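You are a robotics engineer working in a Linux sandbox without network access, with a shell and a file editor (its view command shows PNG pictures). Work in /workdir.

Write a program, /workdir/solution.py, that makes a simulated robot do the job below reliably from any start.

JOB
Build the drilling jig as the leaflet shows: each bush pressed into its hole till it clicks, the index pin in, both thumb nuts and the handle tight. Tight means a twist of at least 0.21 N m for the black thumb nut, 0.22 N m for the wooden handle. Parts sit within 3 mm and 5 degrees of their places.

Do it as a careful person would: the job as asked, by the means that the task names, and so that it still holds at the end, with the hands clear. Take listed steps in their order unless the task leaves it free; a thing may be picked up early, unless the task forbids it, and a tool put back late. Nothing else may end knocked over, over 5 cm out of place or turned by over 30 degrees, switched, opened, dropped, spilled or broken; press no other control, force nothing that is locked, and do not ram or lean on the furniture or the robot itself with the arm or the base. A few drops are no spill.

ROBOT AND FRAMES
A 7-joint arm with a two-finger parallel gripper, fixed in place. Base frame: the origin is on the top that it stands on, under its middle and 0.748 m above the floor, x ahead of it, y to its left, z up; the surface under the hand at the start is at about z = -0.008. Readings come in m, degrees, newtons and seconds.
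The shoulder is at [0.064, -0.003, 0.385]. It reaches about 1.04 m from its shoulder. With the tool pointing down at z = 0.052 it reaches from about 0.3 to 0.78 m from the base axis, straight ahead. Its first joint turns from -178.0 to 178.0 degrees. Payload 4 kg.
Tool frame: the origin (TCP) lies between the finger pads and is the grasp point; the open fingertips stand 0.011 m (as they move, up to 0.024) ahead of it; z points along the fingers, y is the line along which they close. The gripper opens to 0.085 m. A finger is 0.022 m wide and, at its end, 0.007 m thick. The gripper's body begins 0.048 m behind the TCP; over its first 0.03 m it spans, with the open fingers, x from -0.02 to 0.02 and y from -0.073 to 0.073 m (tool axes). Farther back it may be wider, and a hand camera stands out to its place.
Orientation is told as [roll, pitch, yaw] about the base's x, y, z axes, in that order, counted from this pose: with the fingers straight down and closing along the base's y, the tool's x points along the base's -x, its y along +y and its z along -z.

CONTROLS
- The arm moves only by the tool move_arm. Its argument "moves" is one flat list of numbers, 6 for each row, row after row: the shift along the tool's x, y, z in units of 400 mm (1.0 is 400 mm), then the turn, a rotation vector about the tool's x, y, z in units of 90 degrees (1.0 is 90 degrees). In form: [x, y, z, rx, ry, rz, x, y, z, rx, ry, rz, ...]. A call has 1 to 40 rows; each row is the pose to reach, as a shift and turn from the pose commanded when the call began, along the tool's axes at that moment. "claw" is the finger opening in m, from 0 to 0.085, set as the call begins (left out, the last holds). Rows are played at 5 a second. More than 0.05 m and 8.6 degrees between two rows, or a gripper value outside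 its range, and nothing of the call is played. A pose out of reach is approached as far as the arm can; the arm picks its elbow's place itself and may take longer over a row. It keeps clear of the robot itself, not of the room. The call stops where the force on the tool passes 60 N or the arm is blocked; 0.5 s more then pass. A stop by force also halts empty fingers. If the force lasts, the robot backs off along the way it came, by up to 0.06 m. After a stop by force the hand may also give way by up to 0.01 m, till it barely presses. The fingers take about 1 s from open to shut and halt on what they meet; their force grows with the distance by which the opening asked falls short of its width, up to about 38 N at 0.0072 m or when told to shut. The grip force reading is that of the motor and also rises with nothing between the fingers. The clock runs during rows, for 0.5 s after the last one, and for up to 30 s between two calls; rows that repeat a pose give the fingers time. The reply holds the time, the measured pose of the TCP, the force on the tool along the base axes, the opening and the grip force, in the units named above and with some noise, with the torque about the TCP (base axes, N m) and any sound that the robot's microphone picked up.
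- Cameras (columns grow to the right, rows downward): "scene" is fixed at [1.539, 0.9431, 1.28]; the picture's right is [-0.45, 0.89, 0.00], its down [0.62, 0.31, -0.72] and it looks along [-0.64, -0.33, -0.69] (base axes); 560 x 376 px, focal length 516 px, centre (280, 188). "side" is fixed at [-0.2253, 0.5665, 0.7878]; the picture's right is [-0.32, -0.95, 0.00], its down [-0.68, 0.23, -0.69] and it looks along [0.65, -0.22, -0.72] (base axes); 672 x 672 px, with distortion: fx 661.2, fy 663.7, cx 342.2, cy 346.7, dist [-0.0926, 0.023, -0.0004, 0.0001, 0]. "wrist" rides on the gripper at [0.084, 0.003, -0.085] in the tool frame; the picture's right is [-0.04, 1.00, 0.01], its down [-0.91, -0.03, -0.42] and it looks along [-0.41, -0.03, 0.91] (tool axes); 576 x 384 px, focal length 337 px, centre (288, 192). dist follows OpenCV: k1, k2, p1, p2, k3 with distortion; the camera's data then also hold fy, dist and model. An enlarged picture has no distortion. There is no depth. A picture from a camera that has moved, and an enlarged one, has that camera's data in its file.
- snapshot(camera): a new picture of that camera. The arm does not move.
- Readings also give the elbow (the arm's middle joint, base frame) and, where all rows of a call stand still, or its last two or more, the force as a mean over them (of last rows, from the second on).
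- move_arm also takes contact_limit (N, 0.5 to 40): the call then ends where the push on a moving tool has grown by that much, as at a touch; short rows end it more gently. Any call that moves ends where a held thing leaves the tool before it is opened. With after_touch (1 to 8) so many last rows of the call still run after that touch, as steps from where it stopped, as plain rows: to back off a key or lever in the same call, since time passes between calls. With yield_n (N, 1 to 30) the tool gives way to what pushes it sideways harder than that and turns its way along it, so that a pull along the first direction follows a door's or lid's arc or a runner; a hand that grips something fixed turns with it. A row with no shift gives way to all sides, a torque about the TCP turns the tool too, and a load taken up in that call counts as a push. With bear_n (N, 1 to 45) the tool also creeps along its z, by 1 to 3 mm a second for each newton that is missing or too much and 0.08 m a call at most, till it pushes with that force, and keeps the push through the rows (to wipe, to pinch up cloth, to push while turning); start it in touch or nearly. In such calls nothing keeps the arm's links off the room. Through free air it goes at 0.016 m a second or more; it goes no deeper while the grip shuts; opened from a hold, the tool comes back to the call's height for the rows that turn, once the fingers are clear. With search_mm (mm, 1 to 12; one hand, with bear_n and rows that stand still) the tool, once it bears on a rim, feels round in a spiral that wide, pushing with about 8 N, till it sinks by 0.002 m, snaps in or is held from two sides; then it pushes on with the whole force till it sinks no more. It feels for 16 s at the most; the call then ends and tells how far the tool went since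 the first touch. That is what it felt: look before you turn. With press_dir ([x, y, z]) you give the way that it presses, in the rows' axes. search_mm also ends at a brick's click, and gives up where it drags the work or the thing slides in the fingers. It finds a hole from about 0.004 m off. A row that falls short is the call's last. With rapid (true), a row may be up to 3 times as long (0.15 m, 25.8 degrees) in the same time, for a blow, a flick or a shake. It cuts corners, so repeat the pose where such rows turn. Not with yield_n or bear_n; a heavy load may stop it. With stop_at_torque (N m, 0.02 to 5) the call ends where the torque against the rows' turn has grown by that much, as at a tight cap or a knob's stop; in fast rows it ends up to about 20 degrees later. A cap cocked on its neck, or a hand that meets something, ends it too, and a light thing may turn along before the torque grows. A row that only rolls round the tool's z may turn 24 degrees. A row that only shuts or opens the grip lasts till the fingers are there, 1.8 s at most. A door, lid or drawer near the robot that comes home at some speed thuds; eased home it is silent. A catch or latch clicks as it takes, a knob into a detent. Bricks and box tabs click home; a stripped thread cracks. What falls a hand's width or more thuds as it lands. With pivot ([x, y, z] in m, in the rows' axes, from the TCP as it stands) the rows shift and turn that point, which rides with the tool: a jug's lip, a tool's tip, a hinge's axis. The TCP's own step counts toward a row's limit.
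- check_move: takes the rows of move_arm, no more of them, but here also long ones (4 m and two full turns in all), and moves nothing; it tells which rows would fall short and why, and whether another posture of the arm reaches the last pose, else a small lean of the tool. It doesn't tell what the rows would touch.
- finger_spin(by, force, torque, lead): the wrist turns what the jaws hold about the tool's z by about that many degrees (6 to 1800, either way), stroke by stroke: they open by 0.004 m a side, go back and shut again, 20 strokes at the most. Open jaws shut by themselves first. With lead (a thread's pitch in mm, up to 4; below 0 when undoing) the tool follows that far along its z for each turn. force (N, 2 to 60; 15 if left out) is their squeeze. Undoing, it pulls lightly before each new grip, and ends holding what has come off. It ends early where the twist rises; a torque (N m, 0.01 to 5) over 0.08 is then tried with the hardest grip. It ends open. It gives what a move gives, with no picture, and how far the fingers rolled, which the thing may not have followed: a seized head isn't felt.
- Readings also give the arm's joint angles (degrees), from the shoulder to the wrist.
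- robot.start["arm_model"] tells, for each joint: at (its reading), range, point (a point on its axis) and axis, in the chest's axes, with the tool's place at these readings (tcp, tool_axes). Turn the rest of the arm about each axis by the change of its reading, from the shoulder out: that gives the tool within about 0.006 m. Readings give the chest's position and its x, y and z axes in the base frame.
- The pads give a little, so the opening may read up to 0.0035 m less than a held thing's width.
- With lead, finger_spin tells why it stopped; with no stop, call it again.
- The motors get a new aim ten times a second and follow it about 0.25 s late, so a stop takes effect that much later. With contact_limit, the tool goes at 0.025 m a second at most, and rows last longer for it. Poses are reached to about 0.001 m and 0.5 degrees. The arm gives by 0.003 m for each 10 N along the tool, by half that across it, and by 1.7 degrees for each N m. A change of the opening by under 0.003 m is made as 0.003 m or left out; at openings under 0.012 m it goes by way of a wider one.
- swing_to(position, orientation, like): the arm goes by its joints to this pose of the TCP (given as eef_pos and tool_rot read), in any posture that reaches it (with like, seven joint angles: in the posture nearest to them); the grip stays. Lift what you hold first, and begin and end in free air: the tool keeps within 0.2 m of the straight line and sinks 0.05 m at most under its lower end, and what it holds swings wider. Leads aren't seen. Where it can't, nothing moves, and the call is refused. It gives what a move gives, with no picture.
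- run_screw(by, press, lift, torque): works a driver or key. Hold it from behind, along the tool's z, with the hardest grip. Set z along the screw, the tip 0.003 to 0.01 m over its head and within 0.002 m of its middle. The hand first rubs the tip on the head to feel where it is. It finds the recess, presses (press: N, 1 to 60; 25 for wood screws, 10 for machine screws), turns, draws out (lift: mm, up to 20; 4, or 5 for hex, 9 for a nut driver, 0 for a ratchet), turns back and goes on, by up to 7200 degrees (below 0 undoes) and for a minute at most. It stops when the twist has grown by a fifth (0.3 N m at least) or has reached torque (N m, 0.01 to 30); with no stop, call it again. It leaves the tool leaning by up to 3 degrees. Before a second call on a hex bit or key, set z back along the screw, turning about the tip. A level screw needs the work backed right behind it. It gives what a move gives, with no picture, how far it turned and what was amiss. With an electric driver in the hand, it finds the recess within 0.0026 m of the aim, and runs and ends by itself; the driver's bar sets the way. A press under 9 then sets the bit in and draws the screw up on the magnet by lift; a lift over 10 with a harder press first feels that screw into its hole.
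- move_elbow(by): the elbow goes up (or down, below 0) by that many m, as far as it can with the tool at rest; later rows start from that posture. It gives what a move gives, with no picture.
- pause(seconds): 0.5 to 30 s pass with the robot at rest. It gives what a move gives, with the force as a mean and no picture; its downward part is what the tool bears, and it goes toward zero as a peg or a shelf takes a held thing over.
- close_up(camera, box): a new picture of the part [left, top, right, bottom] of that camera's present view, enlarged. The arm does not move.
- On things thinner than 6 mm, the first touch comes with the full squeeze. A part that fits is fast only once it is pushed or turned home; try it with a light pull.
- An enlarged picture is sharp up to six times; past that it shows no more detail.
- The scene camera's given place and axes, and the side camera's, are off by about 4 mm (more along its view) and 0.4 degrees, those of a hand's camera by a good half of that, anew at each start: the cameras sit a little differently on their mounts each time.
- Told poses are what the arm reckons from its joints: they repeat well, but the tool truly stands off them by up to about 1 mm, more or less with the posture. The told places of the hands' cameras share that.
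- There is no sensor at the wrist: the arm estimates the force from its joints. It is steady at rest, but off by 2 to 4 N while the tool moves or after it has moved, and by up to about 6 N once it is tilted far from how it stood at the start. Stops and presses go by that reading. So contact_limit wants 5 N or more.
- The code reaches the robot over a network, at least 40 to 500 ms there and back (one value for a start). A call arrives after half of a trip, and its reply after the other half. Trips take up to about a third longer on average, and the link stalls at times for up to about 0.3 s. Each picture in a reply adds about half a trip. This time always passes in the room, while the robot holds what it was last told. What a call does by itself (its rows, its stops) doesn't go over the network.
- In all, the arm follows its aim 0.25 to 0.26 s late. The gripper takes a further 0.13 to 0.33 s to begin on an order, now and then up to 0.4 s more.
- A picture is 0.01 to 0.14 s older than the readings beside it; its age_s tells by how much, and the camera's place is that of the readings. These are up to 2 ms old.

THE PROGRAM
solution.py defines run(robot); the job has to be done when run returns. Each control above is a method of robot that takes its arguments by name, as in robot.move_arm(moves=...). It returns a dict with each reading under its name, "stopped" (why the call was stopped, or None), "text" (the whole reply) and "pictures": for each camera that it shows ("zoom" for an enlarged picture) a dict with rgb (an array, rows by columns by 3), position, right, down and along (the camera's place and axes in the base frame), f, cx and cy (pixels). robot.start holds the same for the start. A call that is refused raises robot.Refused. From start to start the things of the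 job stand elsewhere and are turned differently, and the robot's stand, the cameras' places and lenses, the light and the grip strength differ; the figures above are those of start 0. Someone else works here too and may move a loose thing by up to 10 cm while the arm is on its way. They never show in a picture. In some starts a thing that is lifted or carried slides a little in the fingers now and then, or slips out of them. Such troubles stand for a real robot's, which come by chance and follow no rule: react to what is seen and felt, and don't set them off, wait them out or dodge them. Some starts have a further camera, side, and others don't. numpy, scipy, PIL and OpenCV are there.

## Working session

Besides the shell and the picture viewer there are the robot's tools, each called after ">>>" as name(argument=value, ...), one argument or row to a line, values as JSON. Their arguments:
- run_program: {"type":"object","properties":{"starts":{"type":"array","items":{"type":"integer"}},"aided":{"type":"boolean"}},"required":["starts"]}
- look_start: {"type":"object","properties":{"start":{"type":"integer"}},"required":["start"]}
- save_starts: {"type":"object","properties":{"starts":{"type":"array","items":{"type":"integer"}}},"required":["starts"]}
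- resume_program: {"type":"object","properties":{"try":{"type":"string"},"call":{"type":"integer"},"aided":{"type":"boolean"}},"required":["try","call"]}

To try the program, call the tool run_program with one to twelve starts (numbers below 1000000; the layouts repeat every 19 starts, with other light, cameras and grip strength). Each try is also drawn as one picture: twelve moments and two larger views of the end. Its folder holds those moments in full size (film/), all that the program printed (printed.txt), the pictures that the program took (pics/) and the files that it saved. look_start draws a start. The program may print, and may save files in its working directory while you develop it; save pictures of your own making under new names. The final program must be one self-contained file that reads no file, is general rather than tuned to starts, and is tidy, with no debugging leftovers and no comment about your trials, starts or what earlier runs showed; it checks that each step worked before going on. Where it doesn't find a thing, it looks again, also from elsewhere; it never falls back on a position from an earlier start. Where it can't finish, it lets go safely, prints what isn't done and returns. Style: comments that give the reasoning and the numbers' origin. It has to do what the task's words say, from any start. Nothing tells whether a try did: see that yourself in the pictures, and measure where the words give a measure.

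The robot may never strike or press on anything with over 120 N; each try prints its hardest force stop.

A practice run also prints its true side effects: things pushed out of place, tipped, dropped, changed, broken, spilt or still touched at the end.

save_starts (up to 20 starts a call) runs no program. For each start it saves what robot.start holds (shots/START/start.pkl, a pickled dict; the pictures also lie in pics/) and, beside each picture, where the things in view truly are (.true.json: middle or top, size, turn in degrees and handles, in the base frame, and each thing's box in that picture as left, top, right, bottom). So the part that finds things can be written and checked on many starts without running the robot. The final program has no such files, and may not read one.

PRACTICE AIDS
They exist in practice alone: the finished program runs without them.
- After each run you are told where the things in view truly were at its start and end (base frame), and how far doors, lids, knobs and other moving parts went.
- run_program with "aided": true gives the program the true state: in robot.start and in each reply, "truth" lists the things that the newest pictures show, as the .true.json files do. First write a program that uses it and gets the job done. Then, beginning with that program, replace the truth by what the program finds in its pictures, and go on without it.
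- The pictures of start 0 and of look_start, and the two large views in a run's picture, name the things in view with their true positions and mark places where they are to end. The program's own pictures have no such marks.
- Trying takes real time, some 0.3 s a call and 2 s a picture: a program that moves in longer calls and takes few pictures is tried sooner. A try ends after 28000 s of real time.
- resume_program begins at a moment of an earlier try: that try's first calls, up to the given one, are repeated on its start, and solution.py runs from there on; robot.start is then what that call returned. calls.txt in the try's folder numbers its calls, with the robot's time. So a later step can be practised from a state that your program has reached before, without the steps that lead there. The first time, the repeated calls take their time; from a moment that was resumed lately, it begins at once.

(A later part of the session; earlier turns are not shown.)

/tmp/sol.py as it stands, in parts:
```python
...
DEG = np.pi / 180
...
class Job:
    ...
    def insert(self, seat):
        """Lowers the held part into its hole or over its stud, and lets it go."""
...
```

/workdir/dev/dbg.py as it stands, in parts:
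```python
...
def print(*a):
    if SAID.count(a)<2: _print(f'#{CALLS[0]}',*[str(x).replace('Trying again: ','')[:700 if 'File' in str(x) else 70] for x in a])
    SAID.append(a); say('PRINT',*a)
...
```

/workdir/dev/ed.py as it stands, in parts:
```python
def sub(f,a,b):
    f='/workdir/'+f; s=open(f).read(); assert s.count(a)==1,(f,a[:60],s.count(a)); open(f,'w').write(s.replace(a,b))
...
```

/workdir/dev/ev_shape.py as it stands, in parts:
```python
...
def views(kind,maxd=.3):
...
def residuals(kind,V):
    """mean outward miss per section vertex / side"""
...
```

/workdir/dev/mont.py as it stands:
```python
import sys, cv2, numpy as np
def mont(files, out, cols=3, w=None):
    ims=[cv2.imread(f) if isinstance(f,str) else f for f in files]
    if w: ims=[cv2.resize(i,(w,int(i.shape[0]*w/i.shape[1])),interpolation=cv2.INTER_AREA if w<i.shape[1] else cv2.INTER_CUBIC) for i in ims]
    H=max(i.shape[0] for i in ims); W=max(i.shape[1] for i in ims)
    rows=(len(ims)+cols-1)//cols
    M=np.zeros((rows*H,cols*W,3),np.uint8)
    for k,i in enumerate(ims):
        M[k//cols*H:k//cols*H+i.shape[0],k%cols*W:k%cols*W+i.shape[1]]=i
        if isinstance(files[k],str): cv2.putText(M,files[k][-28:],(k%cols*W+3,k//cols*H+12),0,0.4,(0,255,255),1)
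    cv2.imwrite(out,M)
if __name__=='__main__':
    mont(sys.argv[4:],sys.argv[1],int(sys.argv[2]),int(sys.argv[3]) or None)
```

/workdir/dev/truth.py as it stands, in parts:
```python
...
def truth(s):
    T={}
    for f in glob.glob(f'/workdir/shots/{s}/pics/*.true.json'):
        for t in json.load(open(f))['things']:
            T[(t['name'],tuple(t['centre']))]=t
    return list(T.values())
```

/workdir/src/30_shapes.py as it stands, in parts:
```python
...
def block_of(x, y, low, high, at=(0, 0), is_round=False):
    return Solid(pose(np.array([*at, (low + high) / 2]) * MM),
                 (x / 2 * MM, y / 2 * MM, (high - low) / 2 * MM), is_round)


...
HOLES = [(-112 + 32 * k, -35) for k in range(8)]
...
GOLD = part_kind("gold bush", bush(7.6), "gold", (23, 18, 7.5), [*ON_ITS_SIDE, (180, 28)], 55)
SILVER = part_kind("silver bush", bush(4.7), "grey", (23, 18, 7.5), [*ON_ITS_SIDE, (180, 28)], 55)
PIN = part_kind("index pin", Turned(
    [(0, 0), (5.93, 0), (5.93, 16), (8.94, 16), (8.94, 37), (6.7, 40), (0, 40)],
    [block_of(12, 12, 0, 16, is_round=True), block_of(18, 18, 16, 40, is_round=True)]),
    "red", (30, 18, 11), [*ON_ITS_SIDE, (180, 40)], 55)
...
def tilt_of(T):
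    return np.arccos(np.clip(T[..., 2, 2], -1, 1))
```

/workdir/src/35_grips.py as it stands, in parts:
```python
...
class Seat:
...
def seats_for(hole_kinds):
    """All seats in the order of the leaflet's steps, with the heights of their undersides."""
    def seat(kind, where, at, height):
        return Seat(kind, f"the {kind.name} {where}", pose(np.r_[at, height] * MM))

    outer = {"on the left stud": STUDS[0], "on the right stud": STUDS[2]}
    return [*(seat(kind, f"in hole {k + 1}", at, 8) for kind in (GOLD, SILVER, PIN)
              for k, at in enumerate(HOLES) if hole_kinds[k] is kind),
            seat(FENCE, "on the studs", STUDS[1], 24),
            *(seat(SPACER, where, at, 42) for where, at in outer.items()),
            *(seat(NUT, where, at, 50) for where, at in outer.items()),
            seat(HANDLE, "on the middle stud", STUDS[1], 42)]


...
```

```bash
cd /workdir && cat src/70_handling.py src/80_job.py
```

```text
# ---------------------------------------------------------------------------
# Taking parts up and putting them down.
# ---------------------------------------------------------------------------

LET_GO = 7 * MM  # by which the fingers open to let a part go
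SECOND_GRIP = 30.0  # the cost of having to put a part down and take it anew


@dataclass
class Grasp:
    cost: float
    way: np.ndarray
    opening: float
    hold: np.ndarray
    width: float


class Hand:
    def __init__(self, bench):
        self.bench, self.arm = bench, bench.arm

    def seat_ways(self, seat, holds):
        """For each hold, the ways that bring the part down into its seat, from all sides."""
        kind, plate = seat.kind, self.bench.the(PLATE).T
        sides = pose(axes=turn(UP, circle(2 if kind is FENCE else 24)))
        home = plate @ seat.T @ sides @ inverse(holds)[..., None, :, :]
        tools = kept_above(home, kind.grip_width, plate[2, 3] + seat.floor)
        # They begin where the part clears the mouth and, later, the empty fingers the part.
        under_mouth = seat.mouth - seat.T[2, 3] - (tools - home)[..., 2, 3]
        under_top = (plate @ seat.T)[2, 3] + kind.shape.height - tip_height(home, kind.grip_width)
        return descents(tools, np.maximum(under_mouth, under_top + THREAD * seat.screwed) + 14 * MM, 0)

    def seat_costs(self, seat, holds):
        """How awkward it is to fit a part in each of these holds."""
        costs = np.full(len(holds), SECOND_GRIP)
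        fitting = lean_of(holds) < (seat.kind.max_lean + 1 * DEG if seat else 0)
        if fitting.any():
            ways = self.seat_ways(seat, holds[fitting])
            _, cost = self.bench.room().rate(np.concatenate(ways),
                                             hand_balls(seat.kind.grip_width + LET_GO), self.arm.q)
            costs[fitting] = cost.reshape(len(ways), -1).min(1) + 6 * lean_of(holds[fitting]) ** 2
        return costs.clip(0, SECOND_GRIP)

    def plan(self, thing, seat):
        """The best grasp of a part, if possible one in which it can go straight to the seat.

        Under an overhang the hand comes in along its fingers instead of straight down, and
        beside a wall it takes the part off its middle, to lay it in the open first.
        """
        for aside, slantwise in itertools.product(np.array([0, 7, -7]) * MM, (False, True)):
            grasp = min(self.grasps(thing, None if aside else seat, aside, slantwise),
                        key=lambda grasp: grasp.cost)
            if np.isfinite(grasp.cost):
                break
        return grasp

    def grasps(self, thing, seat, aside, slantwise):
        """The best grasp for each opening of the fingers.

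        A lying part is taken with the tool leaning toward its shank; leaning the other way
        then stands it up. Where the arm has no room for that, it may be taken askew, for the
        jaws turn it as they shut, or by its ends.
        """
        kind, bench = thing.kind, self.bench
        lying, inverted = (abs(tilt_of(thing.T) - tilt) < 0.8 for tilt in (np.pi / 2, np.pi))
        skews = np.array([0, -12, 12, -25, 25] if lying else range(0, 180, 15)) * DEG
        room = Room(bench.table, bench.solids(thing) + placed(kind.shape.solids, thing.T))
        band = apply(thing.T, UP * kind.grip_at)
        for endwise in (False, True)[:1 + lying]:
            holds, width = holds_of(kind, thing.T, endwise, aside)
            turns = skews[:1 if endwise or kind is FENCE else None]
            turned = np.array([slid(thing.T, np.r_[0, 0, 0, angle], band) for angle in turns])
            tools = turned[:, None] @ inverse(holds)
            dislike = (self.seat_costs(seat, holds) + 6 * (lean_of(tools) - inverted * 45 * DEG) ** 2
                       + lying * 10 * np.abs(turns)[:, None] + 4 * endwise).ravel()
            tools = np.concatenate(tools)
            back = -z_axis(tools) if slantwise else UP
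            ways = np.stack([shifted(tools, back * by * MM) for by in (45, 20, 0)], 1)
            for opening in np.minimum(width + np.array([24, 12, 6]) * MM, FULL_OPENING):
                cost = room.rate(ways, hand_balls(opening), self.arm.q)[1] + dislike
                best = cost.argmin()
                yield Grasp(cost[best], ways[best], opening, holds[best % len(holds)], width)

    def take(self, thing, seat=None):
        """Picks a part up. Tells whether it is held so that it can go to the seat."""
        arm, bench = self.arm, self.bench
        thing = bench.inspect(thing)
        kind, seen_at, grasp = thing.kind, thing.T, self.plan(thing, seat)
        if np.isinf(grasp.cost):
            if seat:
                self.make_room(thing)
            raise Setback(f"the hand cannot get at the {kind.name}")
        bench.go(grasp.way[None], grasp.opening)
        # A last look, since it may have been moved meanwhile.
        bench.check(thing, arm.picture(middle(kind, thing.T), 25 * MM + kind.shape.radius))
        way = shifted(grasp.way, middle(kind, thing.T) - middle(kind, seen_at))
        arm.settle(way[0])
        if not arm.move(way[-1], 0.02, TOUCH) and norm(origin(arm.T - way[-1])) > 2 * MM:
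            raise Setback(f"the hand met something on its way down to the {kind.name}")
        arm.set_opening(0)
        if abs(arm.width - grasp.width + 1 * MM) > 3.5 * MM:  # the pads give a little
            arm.set_opening(grasp.opening)
            raise Setback(f"the fingers did not shut squarely on the {kind.name}")
        arm.load = Thing(kind, inverse(arm.T) @ way[-1] @ grasp.hold)
        arm.load.T[1, 3] = grasp.hold[1, 3]  # the jaws have centred it
        bench.forget(thing)
        bench.rise()
        return grasp.cost < SECOND_GRIP

    def make_room(self, thing):
        """Moves the nearest other part away from a part that is hemmed in."""
        def distance(other):
            return min(solid.distance(middle(thing.kind, thing.T))
                       for solid in placed(other.kind.shape.solids, other.T))

        near = [other for other in self.bench.things
                if other is not thing and other.kind.grip_width and distance(other) < 0.05]
        if near:
            self.take(min(near, key=distance))
            self.put_down()

    def check_hold(self):
        """Measures how the part sits in the fingers. Returns how far that is from before."""
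        arm, load = self.arm, self.arm.load
        size = max(load.kind.shape.radius, load.kind.shape.height / 2)
        picture = arm.picture(middle(load.kind, arm.T @ load.T), size + 14 * MM)
        hold, share = track_in_hand(picture, arm.T, load.kind, load.T)
        if share < STILL_THERE:
            raise Setback(f"the {load.kind.name} is not seen where it was in the fingers")
        corners = load.kind.shape.solids[0].corners()
        change, load.T = norm(apply(hold, corners) - apply(load.T, corners)).max(), hold
        return change

    def correct_hold(self, height):
        """Moves the hold along the camera's line of sight so that the part is so much higher.

        That is the direction which a picture tells least well, and a touch exactly.
        """
        arm = self.arm
        sight = unit(origin(arm.told_mount) - origin(arm.load.T))
        steepness = arm.T[2, :3] @ sight
        if steepness > 0.5:
            arm.load.T = shifted(arm.load.T, sight * height / steepness)

    def let_go(self):
        self.arm.load = None
        self.arm.set_opening(min(self.arm.width + LET_GO, FULL_OPENING))

    def put_down(self, seat=None):
        """Lays the part in an open place, if possible so that the next grasp suits the seat."""
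        arm, bench, kind = self.arm, self.bench, self.arm.load.kind
        spots = bench.rng.dirichlet(np.full(len(bench.ground), 2 / len(bench.ground)), 400) @ bench.ground
        spots[:, 2] = bench.table
        room = bench.room()
        merit = (room.solid_gap(spots[:, None], 0.1)
                 - (np.abs(norm((spots - SHOULDER)[:, :2]) - 0.52) - 0.08).clip(0))
        tilts = {SPACER: [0], FENCE: [0], NUT: [0, np.pi / 2]}.get(kind, [np.pi / 2])
        rests = np.array([at_rest(kind, tilt, yaw, spot) @ pose(axes=turn(UP, flip))
                          for spot in spots[np.argsort(-merit)[:24:4]]
                          for tilt in tilts for yaw in circle(12) for flip in circle(2)])
        crowded = room.solid_gap(ball_centres(rests, load_balls(kind, pose())), 0) < 10 * MM
        head_outward = (z_axis(rests) * unit(origin(rests) - SHOULDER)).sum(1)
        dislike = np.where(crowded, np.inf, 0) + 3 * tilt_of(rests) + 2 * head_outward
        opening = min(arm.width + LET_GO, FULL_OPENING)
        # Where the hand cannot lean far enough, the part is set down aslant and tips the rest.
        for aslant in np.array([0, -10, 10, -20, 20, -35, 35, -50, 50, -90, 90]) * DEG:
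            parts = rests @ pose(axes=turn(EY, aslant))
            lowest = ball_centres(parts, load_balls(kind, pose()))[..., 2].min(1, keepdims=True)
            parts = shifted(parts, UP * (bench.table - lowest) * (aslant != 0))
            tools = kept_above(parts @ inverse(arm.load.T), arm.width, bench.table)
            ways = descents(tools, 45 * MM, 0)
            cost = room.rate(ways, hand_balls(opening), arm.q)[1] + dislike
            if np.isfinite(cost).any():
                break
        choices = np.argsort(cost)[:np.isfinite(cost).sum().clip(1, 8)]
        best = next((k for k in choices if not seat
                     or self.plan(Thing(kind, rests[k]), seat).cost < SECOND_GRIP), choices[0])
        bench.go(ways[[best]], opening, cost[best])
        arm.move(shifted(tools[best], UP * 8 * MM), 0.02, TOUCH)
        arm.move(shifted(tools[best], -UP * 0.5 * MM), CREEP, TOUCH)
        self.let_go()
        bench.things.insert(0, Thing(kind, rests[best]))  # first, so that it is taken next


# ---------------------------------------------------------------------------
# The job.
# ---------------------------------------------------------------------------

TRIES = 10  # for each step
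PRESS = 54.0  # N; a push fit takes up to 45 N, and the arm stops by itself at 60 N
TORQUE = 0.4  # N m; nearly twice what counts as tight, since the reading is rough
SEATED = 1.5 * MM  # half of what the job allows
UPRIGHT_REACH = 0.7  # from the shoulder; the task gives 0.716 m


class Job:
    def __init__(self, robot):
        self.arm = Arm(robot)
        self.bench = Bench(self.arm)
        self.hand = Hand(self.bench)
        self.seats = []

    def build(self):
        bench = self.bench
        self.persist(bench.calibrate)
        bench.search([LEAFLET, PLATE])
        self.persist(bench.feel_table)
        self.seats = seats_for(self.persist(bench.read_leaflet))
        bench.search([seat.kind for seat in self.seats] + [BLOCK], rounds=[0])
        for seat in self.seats:
            self.persist(self.assemble, seat)

    def persist(self, step, *arguments):
        """Does a step, and after a setback again from the state that this has left."""
        for _ in range(TRIES - 1):
            try:
                return step(*arguments)
            except Setback as setback:
                print(f"Trying again: {setback}.")
        return step(*arguments)

    def assemble(self, seat):
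        """Puts a part in its seat, makes it fast, and feels that it is home."""
        if not seat.filled:
            self.fetch(seat)
            self.insert(seat)
        proud = self.feel(seat)
        if proud > 2 * SEATED + THREAD * seat.screwed:
            self.check_upright(seat)
        if seat.screwed and not seat.fast:
            self.tighten(seat, proud)
            proud = self.feel(seat)
        elif seat.kind in (GOLD, SILVER) or proud > SEATED / 2 and not seat.screwed:
            proud = self.press(seat)
        if proud > SEATED:
            seat.fast = False
            raise Setback(f"{seat.name} stands {proud / MM:.1f} mm too high")
        self.note(seat, filled=True, done=True)

    def note(self, seat, filled, done=False):
        seat.filled, seat.done = filled, done
        self.bench.jig = jig_shape(self.seats)

    def fetch(self, seat):
        """Gets a part for the seat into the hand. One that has gone astray is sought first."""
        if self.arm.load:
            self.hand.put_down(seat)
        if seat.screwed:
            self.bring_within_reach()
        self.bench.search([s.kind for s in self.seats if s.kind is seat.kind and not s.filled], [1])
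        for _ in range(4):  # a part that is upside down takes three grips
            if self.hand.take(self.bench.the(seat.kind), seat):
                return
            self.hand.put_down(seat)
        raise Setback(f"no grip suits {seat.name}")

    def aim(self, seat):
        """Measures the jig round a seat from where the hand is, and returns the seat's pose."""
        plate = self.bench.the(PLATE)
        point = apply(plate.T, np.r_[origin(seat.T)[:2], PLATE_TOP])
        self.bench.check(plate, self.arm.picture(point, 0.06 if seat.in_hole else 0.15))
        return plate.T @ seat.T

    def insert(self, seat):
        """Lowers the held part into its hole or over its stud, and lets it go."""
        arm, bench, hand = self.arm, self.bench, self.hand
        hand.check_hold()
        for _ in range(3):  # again if the part has slid on the way
            bench.go(hand.seat_ways(seat, arm.load.T), seat.kind.grip_width + LET_GO)
            if hand.check_hold() < 3 * MM:
                break
        # The rim guides a part in from about 1 mm off, though it may stop the first push.
        # The least sure is where the part sits along the pads, so that is tried farthest.
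        for nudge in 1.1 * MM * np.array([(0, 0), (1, 0), (-1, 0), (0, 1), (0, -1), (2, 0), (-2, 0)]):
            mouth = self.aim(seat)[2, 3] - seat.T[2, 3] + seat.mouth
            ends = hand.seat_ways(seat, arm.load.T)[:, -1]
            end = ends[np.argmax((axes_of(ends) * axes_of(arm.T)).sum((1, 2)))]
            end = shifted(end, nudge @ [np.cross(end[:3, 1], UP), end[:3, 1]])
            arm.settle(shifted(end, UP * (mouth - (end @ arm.load.T)[2, 3] + 3.5 * MM)))
            depth = self.lower(seat, end, mouth)
            if depth > seat.sure_depth or (arm.T - end)[2, 3] < 1 * MM:
                hand.let_go()
                return self.note(seat, filled=True)
            touch = arm.T
            bench.rise()
            hand.check_hold()
            depth = mouth - (touch @ arm.load.T)[2, 3]
            hand.correct_hold(depth - np.clip(depth, -0.5 * MM, 1 * MM))
        raise Setback(f"{seat.name} does not go in")

    def lower(self, seat, end, mouth):
        """Pushes lightly toward end as long as that gains depth. Returns the depth reached."""
        arm = self.arm
        for least in (0.7 * MM, 1.5 * MM, 3 * MM, np.inf):
            arrived = arm.shift(UP * (end - arm.T)[2, 3], CREEP, TOUCH)
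            depth = mouth - (arm.T @ arm.load.T)[2, 3]
            if arrived or depth < least or depth > seat.sure_depth and seat.screwed:
                return depth

    def height_felt(self, seat):
        """How far the fingertips are above the top of a part that is home."""
        top = self.bench.table + seat.T[2, 3] + seat.kind.shape.height
        return tip_height(self.arm.T, self.arm.width) - top

    def feel(self, seat):
        """Touches the part from above, astride of a stud that stands out of it."""
        arm, top = self.arm, UP * seat.kind.shape.height
        point = apply(self.bench.the(PLATE).T @ seat.T, top)
        astride = seat.kind in (FENCE, SPACER)
        self.bench.hover(point, (45 if astride else 25) * MM, astride * 14 * MM)
        arm.shift(apply(self.aim(seat), top) - point)
        if arm.shift(-UP * (self.height_felt(seat) + 6 * MM), CREEP, TOUCH):
            self.note(seat, filled=False)
            raise Setback(f"{seat.name} is not there")
        return self.height_felt(seat)

    def check_upright(self, seat):
        """Makes sure that what was felt too high at a seat is not a part that has fallen over."""
        spot = apply(self.bench.the(PLATE).T, np.r_[origin(seat.T)[:2], seat.floor])
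        self.bench.view(spot, 0.22, (20, 30, 10, -15))
        self.note(seat, filled=False)
        found = self.bench.note_part(spot)
        if found and tilt_of(found.T) > 45 * DEG:
            raise Setback(f"{seat.name} has fallen over")
        self.bench.forget(found)
        self.note(seat, filled=True)
        self.feel(seat)

    def press(self, seat):
        """Pushes on in steps of about 6 N (the arm gives 1 mm for 2 N) until the part clicks."""
        arm, needs_click = self.arm, seat.kind in (GOLD, SILVER)
        arm.sounds = ""
        for _ in range(25):
            left = (PRESS if seat.in_hole else 20) - arm.force[2]
            if left < 2 or "snap" in arm.sounds or not arm.shift(-UP * min(3, left / 3) * MM, CREEP):
                break
        arm.call("pause", seconds=0.5)
        seat.fast |= "snap" in arm.sounds
        arm.shift(UP * (arm.force[2] / 2 + 4) * MM, 0.04)
        arm.shift(-UP * 15 * MM, CREEP, TOUCH)
        if needs_click and not seat.fast:
            raise Setback(f"{seat.name} did not click")
        return self.height_felt(seat)

    def tighten(self, seat, proud):
        """Spins a nut or the handle down with the tool upright, centred anew every two turns."""
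        arm, kind = self.arm, seat.kind
        centre = apply(self.bench.the(PLATE).T @ seat.T, UP * kind.grip_at)
        tools, _ = pinches(centre, kind.grip_depth, kind.grip_width, circle(12), [0])
        tool = tools[self.bench.go(descents(tools, 45 * MM, 0), kind.grip_width + 12 * MM)]
        tool = shifted(tool, apply(self.aim(seat), UP * kind.grip_at) - centre)
        for _ in range(7):
            arm.move(pose(origin(tool) + UP * max(proud, 0), axes_of(arm.T)), 0.025, TOUCH)
            reply = arm.call("finger_spin", by=720, force=15, torque=TORQUE, lead=PITCH / MM)
            proud -= reply["fingers rolled"] / 360 * PITCH
            if "torque asked" in arm.stopped:
                seat.fast = True
                return
        raise Setback(f"{seat.name} does not get tight")

    def bring_within_reach(self):
        """Draws the jig nearer by its fence, no more than it takes to stand over every stud."""
        arm, bench, plate = self.arm, self.bench, self.bench.the(PLATE)

        def farthest_stud(T):
            return norm((apply(T, np.pad(STUDS, ((0, 0), (0, 1))) * MM) - SHOULDER)[:, :2]).max()

        if farthest_stud(plate.T) < UPRIGHT_REACH + 8 * MM:
            return
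        bench.inspect(plate)
        room, body = Room(bench.table, bench.solids(plate)), load_balls(PLATE, pose())[:, :3]

        def cost(x):  # in shares of the 5 cm and 30 degrees that count as out of place
            there = apply(slid(plate.T, x, origin(plate.T)), body)
            return max(norm(x[:3]) / 0.05, abs(x[3]) / (30 * DEG)) + (room.solid_gap(there, 0) < 5 * MM)

        steps = np.arange(-0.09, 0.091, 0.006)
        moves = [x for x in grid(steps, steps, [0], np.linspace(-24, 24, 9) * DEG)
                 if -6 * MM < farthest_stud(slid(plate.T, x, origin(plate.T))) - UPRIGHT_REACH < 0]
        if not moves:
            raise Setback("the jig is too far off")
        move, pivot = min(moves, key=cost), origin(plate.T)
        fence = next(seat for seat in self.seats if seat.kind is FENCE)
        centre = apply(plate.T @ fence.T, (0.03, 0, FENCE.grip_at))  # beside the middle stud
        tools, leans = pinches(centre, FENCE.grip_depth, FENCE.grip_width,
                               bearing(plate.T[:, 0]) + circle(2), range(-40, 41, 5))
        ways = descents(tools, 45 * MM, 0)
        tool = tools[bench.go(ways, FENCE.grip_width + 12 * MM, 2 * leans)]
        arm.move(shifted(tool, apply(self.aim(fence), (0.03, 0, FENCE.grip_at)) - centre), 0.02, TOUCH)
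        arm.set_opening(0)
        gripped = inverse(arm.T) @ plate.T
        arm.move(slid(arm.T, move, pivot), 0.012, 30)  # the jig slides at 5 to 10 N
        plate.T = pose(np.r_[origin(arm.T @ gripped)[:2], plate.T[2, 3]],
                       turn(UP, bearing((arm.T @ gripped)[:, 0])))
        self.hand.let_go()
        if farthest_stud(bench.inspect(plate).T) > UPRIGHT_REACH + 8 * MM:
            raise Setback("the jig is still too far off")

    def finish(self):
        """Lets go safely, takes the hand clear and tells what is not done."""
        for _ in range(3):
            with suppress(Setback):
                if self.arm.load:
                    self.hand.put_down()
        with suppress(Setback):
            self.bench.rise()
            self.arm.shift(UP * 0.05)
        left = [seat.name for seat in self.seats if not seat.done]
        if left or not self.seats:
            print(f"Not done: {', '.join(left) or 'all of the jig'}.")
        else:
            print("The jig is built.")


def run(robot):
    job = Job(robot)
    try:
        job.build()
    except (Setback, Missing) as reason:
        print(f"Giving up: {reason}.")
    job.finish()
```

```bash
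cd /workdir && cat dev/dbg.py dev/t_job.py dev/lg.sh dev/show.py dev/ed.py dev/judge.py; ls; ls dev; ls runs* | tail -30
```

```text
# ======== debug hooks ========
import pickle, time, functools, traceback, io
np.set_printoptions(suppress=True, linewidth=220, precision=2)
PICS=[]; DEPTH=[0]; CALLS=[0]; NOW=[0.]; EVENTS=[]
def brief(v):
    if isinstance(v,Kind): return v.name
    if isinstance(v,Thing): return f'<{v.kind.name} {brief(v.T)}>'
    if isinstance(v,Picture): return f'pic{getattr(v,"no","?")}'
    if isinstance(v,np.ndarray):
        if v.shape==(4,4):
            t=tilt_of(v)/DEG
            return f'{np.round(origin(v)*1000,1)} t{t:.1f} y{bearing(v[:,0] if t<20 or t>160 else v[:,2])/DEG:.1f}'
        if v.shape==(3,): return str(np.round(v*1000,1))
        if v.shape==(7,): return str(np.round(v/DEG))
        return f'arr{v.shape}'
    if isinstance(v,(float,np.floating)): return f'{v:.4g}'
    if isinstance(v,(tuple,list)):
        if v and isinstance(v[0],Solid): return '-'
        if v is TURNED_KINDS: return 'all'
        return '('+', '.join(brief(x) for x in v[:9])+')'
    if isinstance(v,dict): return '{'+', '.join(f'{brief(k)}:{brief(x)}' for k,x in v.items())+'}'
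    if isinstance(v,(str,int,bool,np.bool_,type(None))): return str(v)
    return getattr(v,'name',type(v).__name__)
LOGF=io.StringIO()
def say(*a): _print(f'{NOW[0]:7.1f} #{CALLS[0]:<4d}'+' '*DEPTH[0],*a,file=LOGF)
import builtins; _print=builtins.print
SAID=[]
def print(*a):
    if SAID.count(a)<2: _print(f'#{CALLS[0]}',*[str(x).replace('Trying again: ','')[:700 if 'File' in str(x) else 70] for x in a])
    SAID.append(a); say('PRINT',*a)
def trace(owner,name,enter=True,when=None):
    f=owner[name] if isinstance(owner,dict) else getattr(owner,name)
    @functools.wraps(f)
    def g(*a,**k):
        sig=name+'('+', '.join([brief(x) for x in a[0 if isinstance(owner,dict) else 1:]]+[f'{n}={brief(x)}' for n,x in k.items()])+')'
        if enter: say(sig)
        DEPTH[0]+=1; t=time.process_time()
        try: r=f(*a,**k)
        except Setback as e:
            DEPTH[0]-=1; say('!!',name if enter else sig,e); raise
        DEPTH[0]-=1
        if (not enter or r is not None) and (when is None or when(r)): say('=' if enter else sig+' =',brief(r),f'[{time.process_time()-t:.1f}s]')
        return r
    if isinstance(owner,dict): owner[name]=g
    else: setattr(owner,name,g)
STD=('t','eef_pos','tool_rot','contact_force','ft_torque','gripper_width','grip_force','stopped','text','pictures','truth','joint angles','elbow','chest position','chest axes','arm_model',"joints allow a turn about the tool's z of",'mean force')
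class Proxy:
    def __init__(s,r): s._r=r; s.start=r.start; s.Refused=r.Refused; s.truth=None
    def __getattr__(s,n):
        def f(**k):
            if time.time()-T0>LIMIT: raise TimeoutError('debug time cap')
            try: r=getattr(s._r,n)(**k)
            except s.Refused as e: say('REFUSED',n,e,'from',brief(BENCH[0].arm.q),'to',np.round(k.get('like',0))); raise
            CALLS[0]+=1; NOW[0]=r.get('t',NOW[0]); s.truth=r.get('truth')
            extra={a:b for a,b in r.items() if a not in STD and not a.startswith('stopped')}
            if 'eef_pos' in r and (r['stopped'] or extra or 'contact_limit' in k or VERBOSE or n=='finger_spin' or norm(np.array(r['contact_force']))>9):
                say('   .',n,{a:b for a,b in k.items() if a not in('moves','position','orientation','like')},np.array(r['eef_pos'])*1000,'F',r['contact_force'],'Tz',r['ft_torque'][2],'w',r['gripper_width'],(r['stopped'] or '')[:70],extra or '')
            return r
        return f
VERBOSE=False; T0=time.time(); LIMIT=2700
_picture=Arm.picture
def _pic(self,point=None,radius=1.0):
    p=_picture(self,point,radius); p.no=len(PICS)
    who=traceback.extract_stack(limit=2)[0].name
    PICS.append(dict(jpg=cv2.imencode('.png',p.rgb.astype(np.uint8))[1],T=p.T,f=p.f,centre=p.centre,tool=self.T,q=self.q,width=self.width,point=point,who=who,call=CALLS[0],truth=self.robot.truth,
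        load=self.load and (self.load.kind.name,self.load.T),things=[(t.kind.name,t.T.copy()) for t in BENCH[0].things],table=BENCH[0].table,err=self.camera_error))
    return p
Arm.picture=_pic
BENCH=[None]
_binit=Bench.__init__
def _bi(self,arm): _binit(self,arm); BENCH[0]=self
Bench.__init__=_bi
G=globals()
for n in('calibrate','read_leaflet','view'): trace(Bench,n)
trace(G,'identify',False); trace(G,'find_flat',False,lambda r:r[1]>.6)
def guarded(body):
    def run(robot):
        t=time.time()
        try: body(Proxy(robot))
        except TimeoutError: print('TIME CAP')
        except Exception: print(traceback.format_exc()[-700:])
        finally:
            b=BENCH[0]; e=b.arm.camera_error
            say('camera error',origin(e)*1000,Rotation.from_matrix(axes_of(e)).as_rotvec()/DEG,'table',b.table*1000)
            for th in b.things: say('  ',th.kind.name,brief(middle(th.kind,th.T)),brief(th.T))
            print('real',round(time.time()-t),'cpu',round(time.process_time()),'pics',len(PICS)); open('log.txt','w').write(LOGF.getvalue())
            pickle.dump(dict(pics=PICS,things=[(t.kind.name,t.T) for t in b.things],err=e,table=b.table),open('log.pkl','wb'))
    return run
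for n in('inspect','feel_table','search'): trace(Bench,n,n!='search',(lambda r:False) if n=='search' else None)
for n in('take','put_down','make_room'): trace(Hand,n)
for n in('assemble','insert','feel','press','tighten','bring_within_reach','check_upright'): trace(Job,n)
trace(Hand,'plan',False)
def _delta(name,k):
    f=G[name]
    def g(*a):
        r=f(*a); d=Rotation.from_matrix(axes_of(r[0])@axes_of(a[k]).T).as_rotvec()/DEG
        say(name,brief(a[0]),type(a[1]).__name__[:4],'d',(origin(r[0])-origin(a[k]))*1e3,d if k==3 else round(d[2],2),f'share {r[1]:.2f}'); return r
    G[name]=g
_delta('track',2); _delta('track_in_hand',3)
_brief=brief
def brief(v): return f'grasp {v.cost:.1f} lean {lean_of(v.way[-1])/DEG:.0f} o{v.opening*1e3:.0f} w{v.width*1e3:.0f} hold {_brief(v.hold)}' if isinstance(v,Grasp) else _brief(v)
_lg=Hand.let_go
SEAT=[None]
_aim=Job.aim
def _aim2(self,seat): SEAT[:]=[self,seat]; return _aim(self,seat)
Job.aim=_aim2
def _letgo(self):
    P=self.bench.all(PLATE)
    if P and self.arm.load and traceback.extract_stack(limit=2)[0].name=='insert':
        seat=SEAT[1]; X=self.arm.T@self.arm.load.T; d=origin(X)-origin(P[0].T@seat.T); y=self.arm.T[:3,1]
        say('LETGO',seat.kind.name,'along,across,up',np.array([d@np.cross(y,UP),d@y,d[2]])*1e3,'cam slant',round(lean_of(self.arm.T@self.arm.told_mount)/DEG),'F',np.array([self.arm.force@np.cross(y,UP),self.arm.force@y]))
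    _lg(self)
Hand.let_go=_letgo
_route=Room.route
def _rt(self,start,goal,*a):
    r=_route(self,start,goal,*a)
    if r and BENCH[0].arm.load:
        st=[start,*r]; P=origin(forward(np.concatenate([np.linspace(a,b,20) for a,b in zip(st,st[1:])]))[0]); d=unit((P[-1]-P[0])*[1,1,0])
        say('ROUTE',len(r),'maxz',round(P[:,2].max(),2),'off',round(np.abs((P-P[0])@np.cross(d,UP)).max(),2),'len',round(norm(np.diff(P,axis=0)).sum(),2),'direct',round(norm(P[-1]-P[0]),2),'dq',round(sum(np.abs(b-a).max() for a,b in zip(st,st[1:]))/DEG))
    return r
Room.route=_rt
run=guarded(run)
#!/bin/bash
# lg.sh run lo hi [exclude regex]
awk -F'#' -v lo=$2 -v hi=$3 '{split($2,a," "); if (a[1]>=lo && a[1]<=hi) print}' /workdir/runs/$1/log.txt | grep -Ev "${4:-ZZZ}" | sed -e 's/the force on the tool changed.*aske/force/' -e "s/{'contact_limit': 6.0}/L/" -e 's/  */ /g' | grep -v "!! \(assemble\|take\|insert\|inspect\)" | cut -c1-190
"""show.py run[:i,j,k|who] ... : logged pictures with what the program believed"""
import sys; sys.path.insert(0,'/workdir/dev')
from lib import *
ims=[]
for a in sys.argv[1:]:
    run,sel=a.split(':'); L=load(run); P=L['pics']
    idx=[]
    for s in sel.split(','):
        if s[0]=='#': lo,hi=map(int,s[1:].split('-')); idx+=[i for i,d in enumerate(P) if lo<=d['call']<=hi]
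        elif s[0].isdigit(): r=list(map(int,s.split('-'))); idx+=range(r[0],r[-1]+1)
        else: idx+=[i for i,d in enumerate(P) if d['who']==s]
    for i in idx:
        d=P[i]; p=lpic(d); n=P[min(i+1,len(P)-1)]
        items=[(jig_shape([]) if k=='jig plate' else KIND[k].shape,T) for k,T in n['things']]
        if d['load']: l=n['load'] or d['load']; items.append((KIND[l[0]].shape,d['tool']@l[1]))
        ims.append(draw(p,[] if os.environ.get('BARE') else items,text=f"{run} {i} #{d['call']} {d['who']}"))
mont(ims,'/workdir/view/a.png',min(len(ims),3 if len(ims)<10 else 4),None if len(ims)<10 else 480)
def sub(f,a,b):
    f='/workdir/'+f; s=open(f).read(); assert s.count(a)==1,(f,a[:60],s.count(a)); open(f,'w').write(s.replace(a,b))
def between(f,a,z,b):
    """replace from a up to (not including) z; z=None: to the end"""
    f='/workdir/'+f; s=open(f).read(); assert s.count(a)==1,(f,a[:60],s.count(a)); i=s.index(a); j=len(s) if z is None else s.index(z,i+1); open(f,'w').write(s[:i]+b+s[j:])
"""judge.py run-number: summary of each try from its own log"""
import sys,glob,re
for d in sorted(glob.glob(f'/workdir/runs/{sys.argv[1]}_*'),key=lambda s:int(s.split('start')[1])):
    try: L=open(d+'/log.txt').read()
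    except Exception: print(d,'no log'); continue
    P=re.findall(r'#(\d+) +PRINT (.*)',L)
    print(d.split('/')[-1],'|',' | '.join(f"#{n} {t.replace('Trying again: ','').replace('the ','')[:48]}" for n,t in P[:7]+P[7:][-3:]))
dev
pics
runs
shots
solution.py
src
start0
view
base0.py
build.sh
dbg.py
ed.py
ev_hold.py
ev_ident.py
ev_plan.py
ev_shape.py
ev_spots.py
exp_lib.py
grid.py
judge.py
kin0.py
lg.sh
lib.py
mont.py
plan_view.py
show.py
t_data.py
t_job.py
t_survey.py
truth.py
008_start0
009_start0
010_start0
010_start18
011_start1005
011_start1006
011_start11
011_start12
011_start2
011_start3
011_start4
011_start6
012_start0
012_start1
012_start13
013_start0
013_start1
013_start13
013_start14
013_start4
014_start1
014_start11
014_start12
014_start14
014_start2
014_start3
014_start4
014_start5
014_start6
014_start7
```

```bash
cd /workdir && python dev/judge.py 014; cat dev/lib.py dev/ev_hold.py dev/ev_shape.py
```

```text
014_start1 | #226 silver bush slipped out of fingers. | #791 thumb nut on right stud does not go in. | #910 The jig is built. | #910 real 1832 cpu 130 pics 194
014_start2 | #75 gold bush is not seen where it was in fingers. | #105 gold bush slipped out of fingers. | #561 index pin is not where it was. | #644 index pin in hole 1 does not go in. | #731 index pin in hole 1 does not go in. | #837 fingers did not shut squarely on spacer. | #1081 The jig is built. | #1081 real 1928 cpu 152 pics 227
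014_start3 | #704 The jig is built. | #704 real 1521 cpu 92 pics 140
014_start4 | #298 fingers did not shut squarely on silver bush. | #315 arm did not get to its place. | #376 fingers did not shut squarely on silver bush. | #396 fingers did not shut squarely on silver bush. | #415 fingers did not shut squarely on silver bush. | #432 arm did not get to its place. | #450 fingers did not shut squarely on silver bush. | #722 Giving up: fingers did not shut squarely on silv | #724 Not done: silver bush in hole 7, index pin in ho | #724 real 831 cpu 111 pics 148
014_start5 | #153 gold bush slipped out of fingers. | #788 The jig is built. | #788 real 1655 cpu 117 pics 163
014_start6 | #336 silver bush is not where it was. | #523 silver bush in hole 7 does not go in. | #876 The jig is built. | #876 real 1734 cpu 140 pics 201
014_start7 | #103 fingers did not shut squarely on gold bush. | #123 gold bush slipped out of fingers. | #202 fingers did not shut squarely on gold bush. | #219 fingers did not shut squarely on gold bush. | #240 fingers did not shut squarely on gold bush. | #262 fingers did not shut squarely on gold bush. | #284 fingers did not shut squarely on gold bush. | #564 silver bush slipped out of fingers. | #1020 The jig is built. | #1020 real 1823 cpu 186 pics 227
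014_start11 | #137 gold bush is not seen where it was in fingers. | #632 spacer slipped out of fingers. | #834 The jig is built. | #834 real 1639 cpu 104 pics 163
014_start12 | #162 gold bush is not where it was. | #406 silver bush is not where it was. | #435 silver bush is not where it was. | #458 silver bush is not where it was. | #486 silver bush is not where it was. | #904 The jig is built. | #904 real 1890 cpu 190 pics 236
014_start14 | #878 The jig is built. | #878 real 1781 cpu 162 pics 203
import glob,sys,pickle,time,json
sys.path.insert(0,'/workdir/dev')
open('/tmp/sol.py','w').write(''.join(open(f).read() for f in sorted(glob.glob('/workdir/src/*.py'))))
sys.path.insert(0,'/tmp')
import sol
from sol import *
from mont import mont
np.set_printoptions(suppress=True,linewidth=200,precision=3)
def pic(d): return Picture(d['rgb'],pose(d['position'],Rotation.from_matrix(np.c_[d['right'],d['down'],d['along']]).as_matrix()),d['f'],(d['cx']-.5,d['cy']-.5))
def draw(p,items,im=None,text=None,k=1):
    if im is None:
        im=p.rgb[...,::-1].astype(np.uint8).copy(); cv2.drawContours(im,cv2.findContours(p.covered,cv2.RETR_LIST,cv2.CHAIN_APPROX_NONE)[0],-1,(255,80,0),1)
        if k!=1: im=cv2.resize(im,None,fx=k,fy=k,interpolation=cv2.INTER_AREA if k<1 else cv2.INTER_CUBIC)
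    for shape,T in items:
        if T is None: continue
        for u in (p.project(apply(T,seen_edges(p,shape,T,())[0]))+.5)*k-.5: cv2.circle(im,tuple(int(x) for x in np.rint(u*16)),12,(0,255,0),-1,cv2.LINE_AA,4)
    if text: cv2.putText(im,text,(3,14),0,.45,(255,0,0),1,cv2.LINE_AA)
    return im
import os
from truth import truth
NAMES={'jig':PLATE,'red':PIN,'bee':FENCE,'alu':SPACER,'gol':GOLD,'sil':SILVER,'bla':NUT,'woo':HANDLE,'dri':BLOCK,'lea':LEAFLET}
KIND={k.name:k for k in NAMES.values()}
def layout(s):
    """true things of a start's layout, and the table height"""
    s%=19; T={}
    for d in os.listdir('/workdir/shots'):
        if int(d)%19==s:
            for t in truth(int(d)): T[(t['name'],tuple(np.round(t['centre'][:2],2)) if t['name'][:3] not in('dri','lea','jig','bee') else 0)]=t
    table=[t for t in T.values() if t['name'][:3]=='jig'][0]['foot_top_z'][0]; out=[]
    for t in T.values():
        k=NAMES[t['name'][:3]]; spot=np.r_[t['centre'][:2],table]; yaw=t['yaw']*DEG
        if k is LEAFLET: P=pose(spot,turn(UP,yaw))@pose((0,-.0965,0))
        elif k is BLOCK and t['tilt']==90: P=pose(spot,turn(UP,yaw+np.pi/2))@BLOCK.shape.sides[2][0]
        elif k in FLAT_KINDS: P=pose(spot,turn(UP,yaw))
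        else: P=at_rest(k,t['tilt']*DEG,yaw+np.pi,spot)
        if not any(o.kind is k and norm(origin(o.T)-origin(P))<.01 for o in out): out.append(Thing(k,P))
    return out,table
def load(run): return pickle.load(open(f'/workdir/runs/{run}/log.pkl','rb'))
def lpic(d):
    p=Picture(cv2.imdecode(d['jpg'],1),d['T'],d['f'],d['centre']); p.cover_hand(d['tool'],d['width']); return p
class FakeArm:
    T=np.eye(4); load=None; q=np.array([0,30,0,90,0,60,0])*DEG; width=.085
    balls=Arm.balls
def bench_of(things,table):
    b=Bench(FakeArm()); b.things=[t if isinstance(t,Thing) else Thing(KIND[t[0]],t[1]) for t in things]; b.table=table; return b
"""in-hand checks of logged runs, again: change along / across the line of sight"""
import sys; sys.path.insert(0,'/workdir/dev')
from lib import *
for run in sys.argv[1:]:
    P=load(run)['pics']; line=''
    for i,d in enumerate(P):
        if d['who']=='take' and line: print(line); line=''
        if d['who']!='check_hold': continue
        p=lpic(d); k=KIND[d['load'][0]]; T=d['load'][1]
        if not line: line=f'{run} {i} {k.name[:6]} lean{np.arctan2(T[0,2],-T[2,2])/DEG:4.0f}'; T0=T
        H,sh=track_in_hand(p,d['tool'],k,T0)
        ray=unit((middle(k,T0)-apply(inverse(d['tool']),p.eye))*[1,0,1]); dv=(middle(k,H)-middle(k,T0))*1e3
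        sw=Rotation.from_matrix(axes_of(H)@axes_of(T0).T).as_rotvec()[1]/DEG
        line+=f' | {dv@ray:5.1f} {dv@np.cross(EY,ray):5.1f} {dv[1]:4.1f} {sw:3.0f} {sh:.2f}'
    print(line)
import sys; sys.path.insert(0,'/workdir/dev')
from lib import *
RUNS=['013_start0','013_start1','013_start13','013_start4','013_start14','012_start0','012_start13']
def views(kind,maxd=.3):
    out=[]
    for run in RUNS:
        P=load(run)['pics']
        for i,d in enumerate(P[:-1]):
            if d['who'] in('note_part','take') and d['point'] is not None:
                for k,T in (P[i+1] if d['who']=='note_part' else d)['things']:
                    if k==kind.name and norm((middle(kind,T)-d['point'])[:2])<.012 and norm(origin(d['T'])-origin(T))<maxd:
                        p=lpic(d); T,s=track(p,kind.shape,T,6*MM,(),.1*MM)
                        if s>.7: out.append((p,T))
    return out
def residuals(kind,V):
    """mean outward miss per section vertex / side"""
    R={}
    for p,T in V:
        T,s=refine(p,kind.shape,T,1.2*MM,(),.1*MM)
        pts,tan=seen_edges(p,kind.shape,T,()); a,b=moved_edges(T,pts,tan)
        uv,n,w=p.nearest_edges(a,b,1.2*MM); u0=p.project(a)
        radial=p.project(apply(T,pts+unit(pts*[1,1,0])*MM))-u0; up=p.project(apply(T,pts+UP*MM))-u0
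        for j in range(len(pts)):
            if w[j]<.5: continue
            r,z=norm(pts[j,:2]),pts[j,2]; dd=norm(kind.shape.section-[r,z])
            key=('v',)+tuple(np.round(kind.shape.section[dd.argmin()]*1e3,1)) if dd.min()<1e-6 else ('s',0,int(np.searchsorted(kind.shape.section[:-1,1],z)))
            R.setdefault(key,[]).append((radial[j]@n[j],up[j]@n[j],(uv[j]-u0[j])@n[j]))
    for key in sorted(R):
        A=np.array(R[key]); x=np.zeros(2)
        for _ in range(10):
            w=1/(1+(A[:,:2]@x-A[:,2])**2); x=np.linalg.solve((A[:,:2].T*w)@A[:,:2]+np.eye(2)*3,(A[:,:2].T*w)@A[:,2])
        print('  ',key[0],float(key[1]),float(key[2]),len(A),'dr,dz',x.round(2))
if __name__=='__main__':
  for kind in TURNED_KINDS:
    V=views(kind); print(kind.name,len(V)); residuals(kind,V)
```

```bash
cd /workdir && python - <<'E'
import sys; sys.path.insert(0,'dev')
from ed import *
sub('src/30_shapes.py','''    [(0, 0), (5.93, 0), (5.93, 16), (8.94, 16), (8.94, 37), (6.7, 40), (0, 40)],
    [block_of(12, 12, 0, 16, is_round=True), block_of(18, 18, 16, 40, is_round=True)]),''','''    [(0, 0), (4.6, 0), (5.93, 1.7), (5.93, 18), (8.94, 18), (8.94, 39), (7.7, 40), (0, 40)],
    [block_of(12, 12, 0, 18, is_round=True), block_of(18, 18, 18, 40, is_round=True)]),''')
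sub('src/35_grips.py','''    return [*(seat(kind, f"in hole {k + 1}", at, 8) for kind in (GOLD, SILVER, PIN)
              for k, at in enumerate(HOLES) if hole_kinds[k] is kind),''','''    return [*(seat(kind, f"in hole {k + 1}", at, height)
              for kind, height in ((GOLD, 8), (SILVER, 8), (PIN, 6))
              for k, at in enumerate(HOLES) if hole_kinds[k] is kind),''')
E
cat > /tmp/a.py <<'E'
import sys; sys.path.insert(0,'/workdir/dev')
import ev_shape
from ev_shape import *
ev_shape.RUNS+= [f'014_start{s}' for s in (1,2,3,4,5,6,7,11,12,14)]
V=views(PIN); print(len(V),[round(tilt_of(T)/DEG) for p,T in V]); residuals(PIN,V)
print(sorted(set((s%19,t['tilt']) for s in map(int,os.listdir('/workdir/shots')) for t in truth(s) if t['name'][:3]=='red')))
E
python /tmp/a.py
```

```text
29 [0, 0, 0, 0, 0, 0, 0, 0, 79, 90, 90, 90, 90, 90, 90, 0, 0, 0, 0, 0, 0, 0, 0, 0, 0, 0, 0, 0, 0]
   s 0.0 2.0 12 dr,dz [-0.04  0.03]
   s 0.0 3.0 269 dr,dz [-0.07 -0.  ]
   s 0.0 5.0 754 dr,dz [-0.06  0.  ]
   s 0.0 6.0 14 dr,dz [-0.08 -0.11]
   v 4.6 0.0 56 dr,dz [-0.25  0.01]
   v 5.9 1.7 232 dr,dz [-0.15 -0.16]
   v 5.9 18.0 40 dr,dz [-0.05  0.07]
   v 7.7 40.0 89 dr,dz [ 0.29 -0.32]
   v 8.9 18.0 535 dr,dz [-0.11  0.06]
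   v 8.9 39.0 460 dr,dz [-0.14 -0.02]
[(0, 0), (1, 0), (2, 0), (3, 0), (4, 0), (5, 0), (6, 0), (7, 0), (8, 0), (9, 0), (10, 0), (11, 0), (12, 0), (13, 0), (14, 0), (15, 0), (16, 0), (17, 0), (18, 0)]
```

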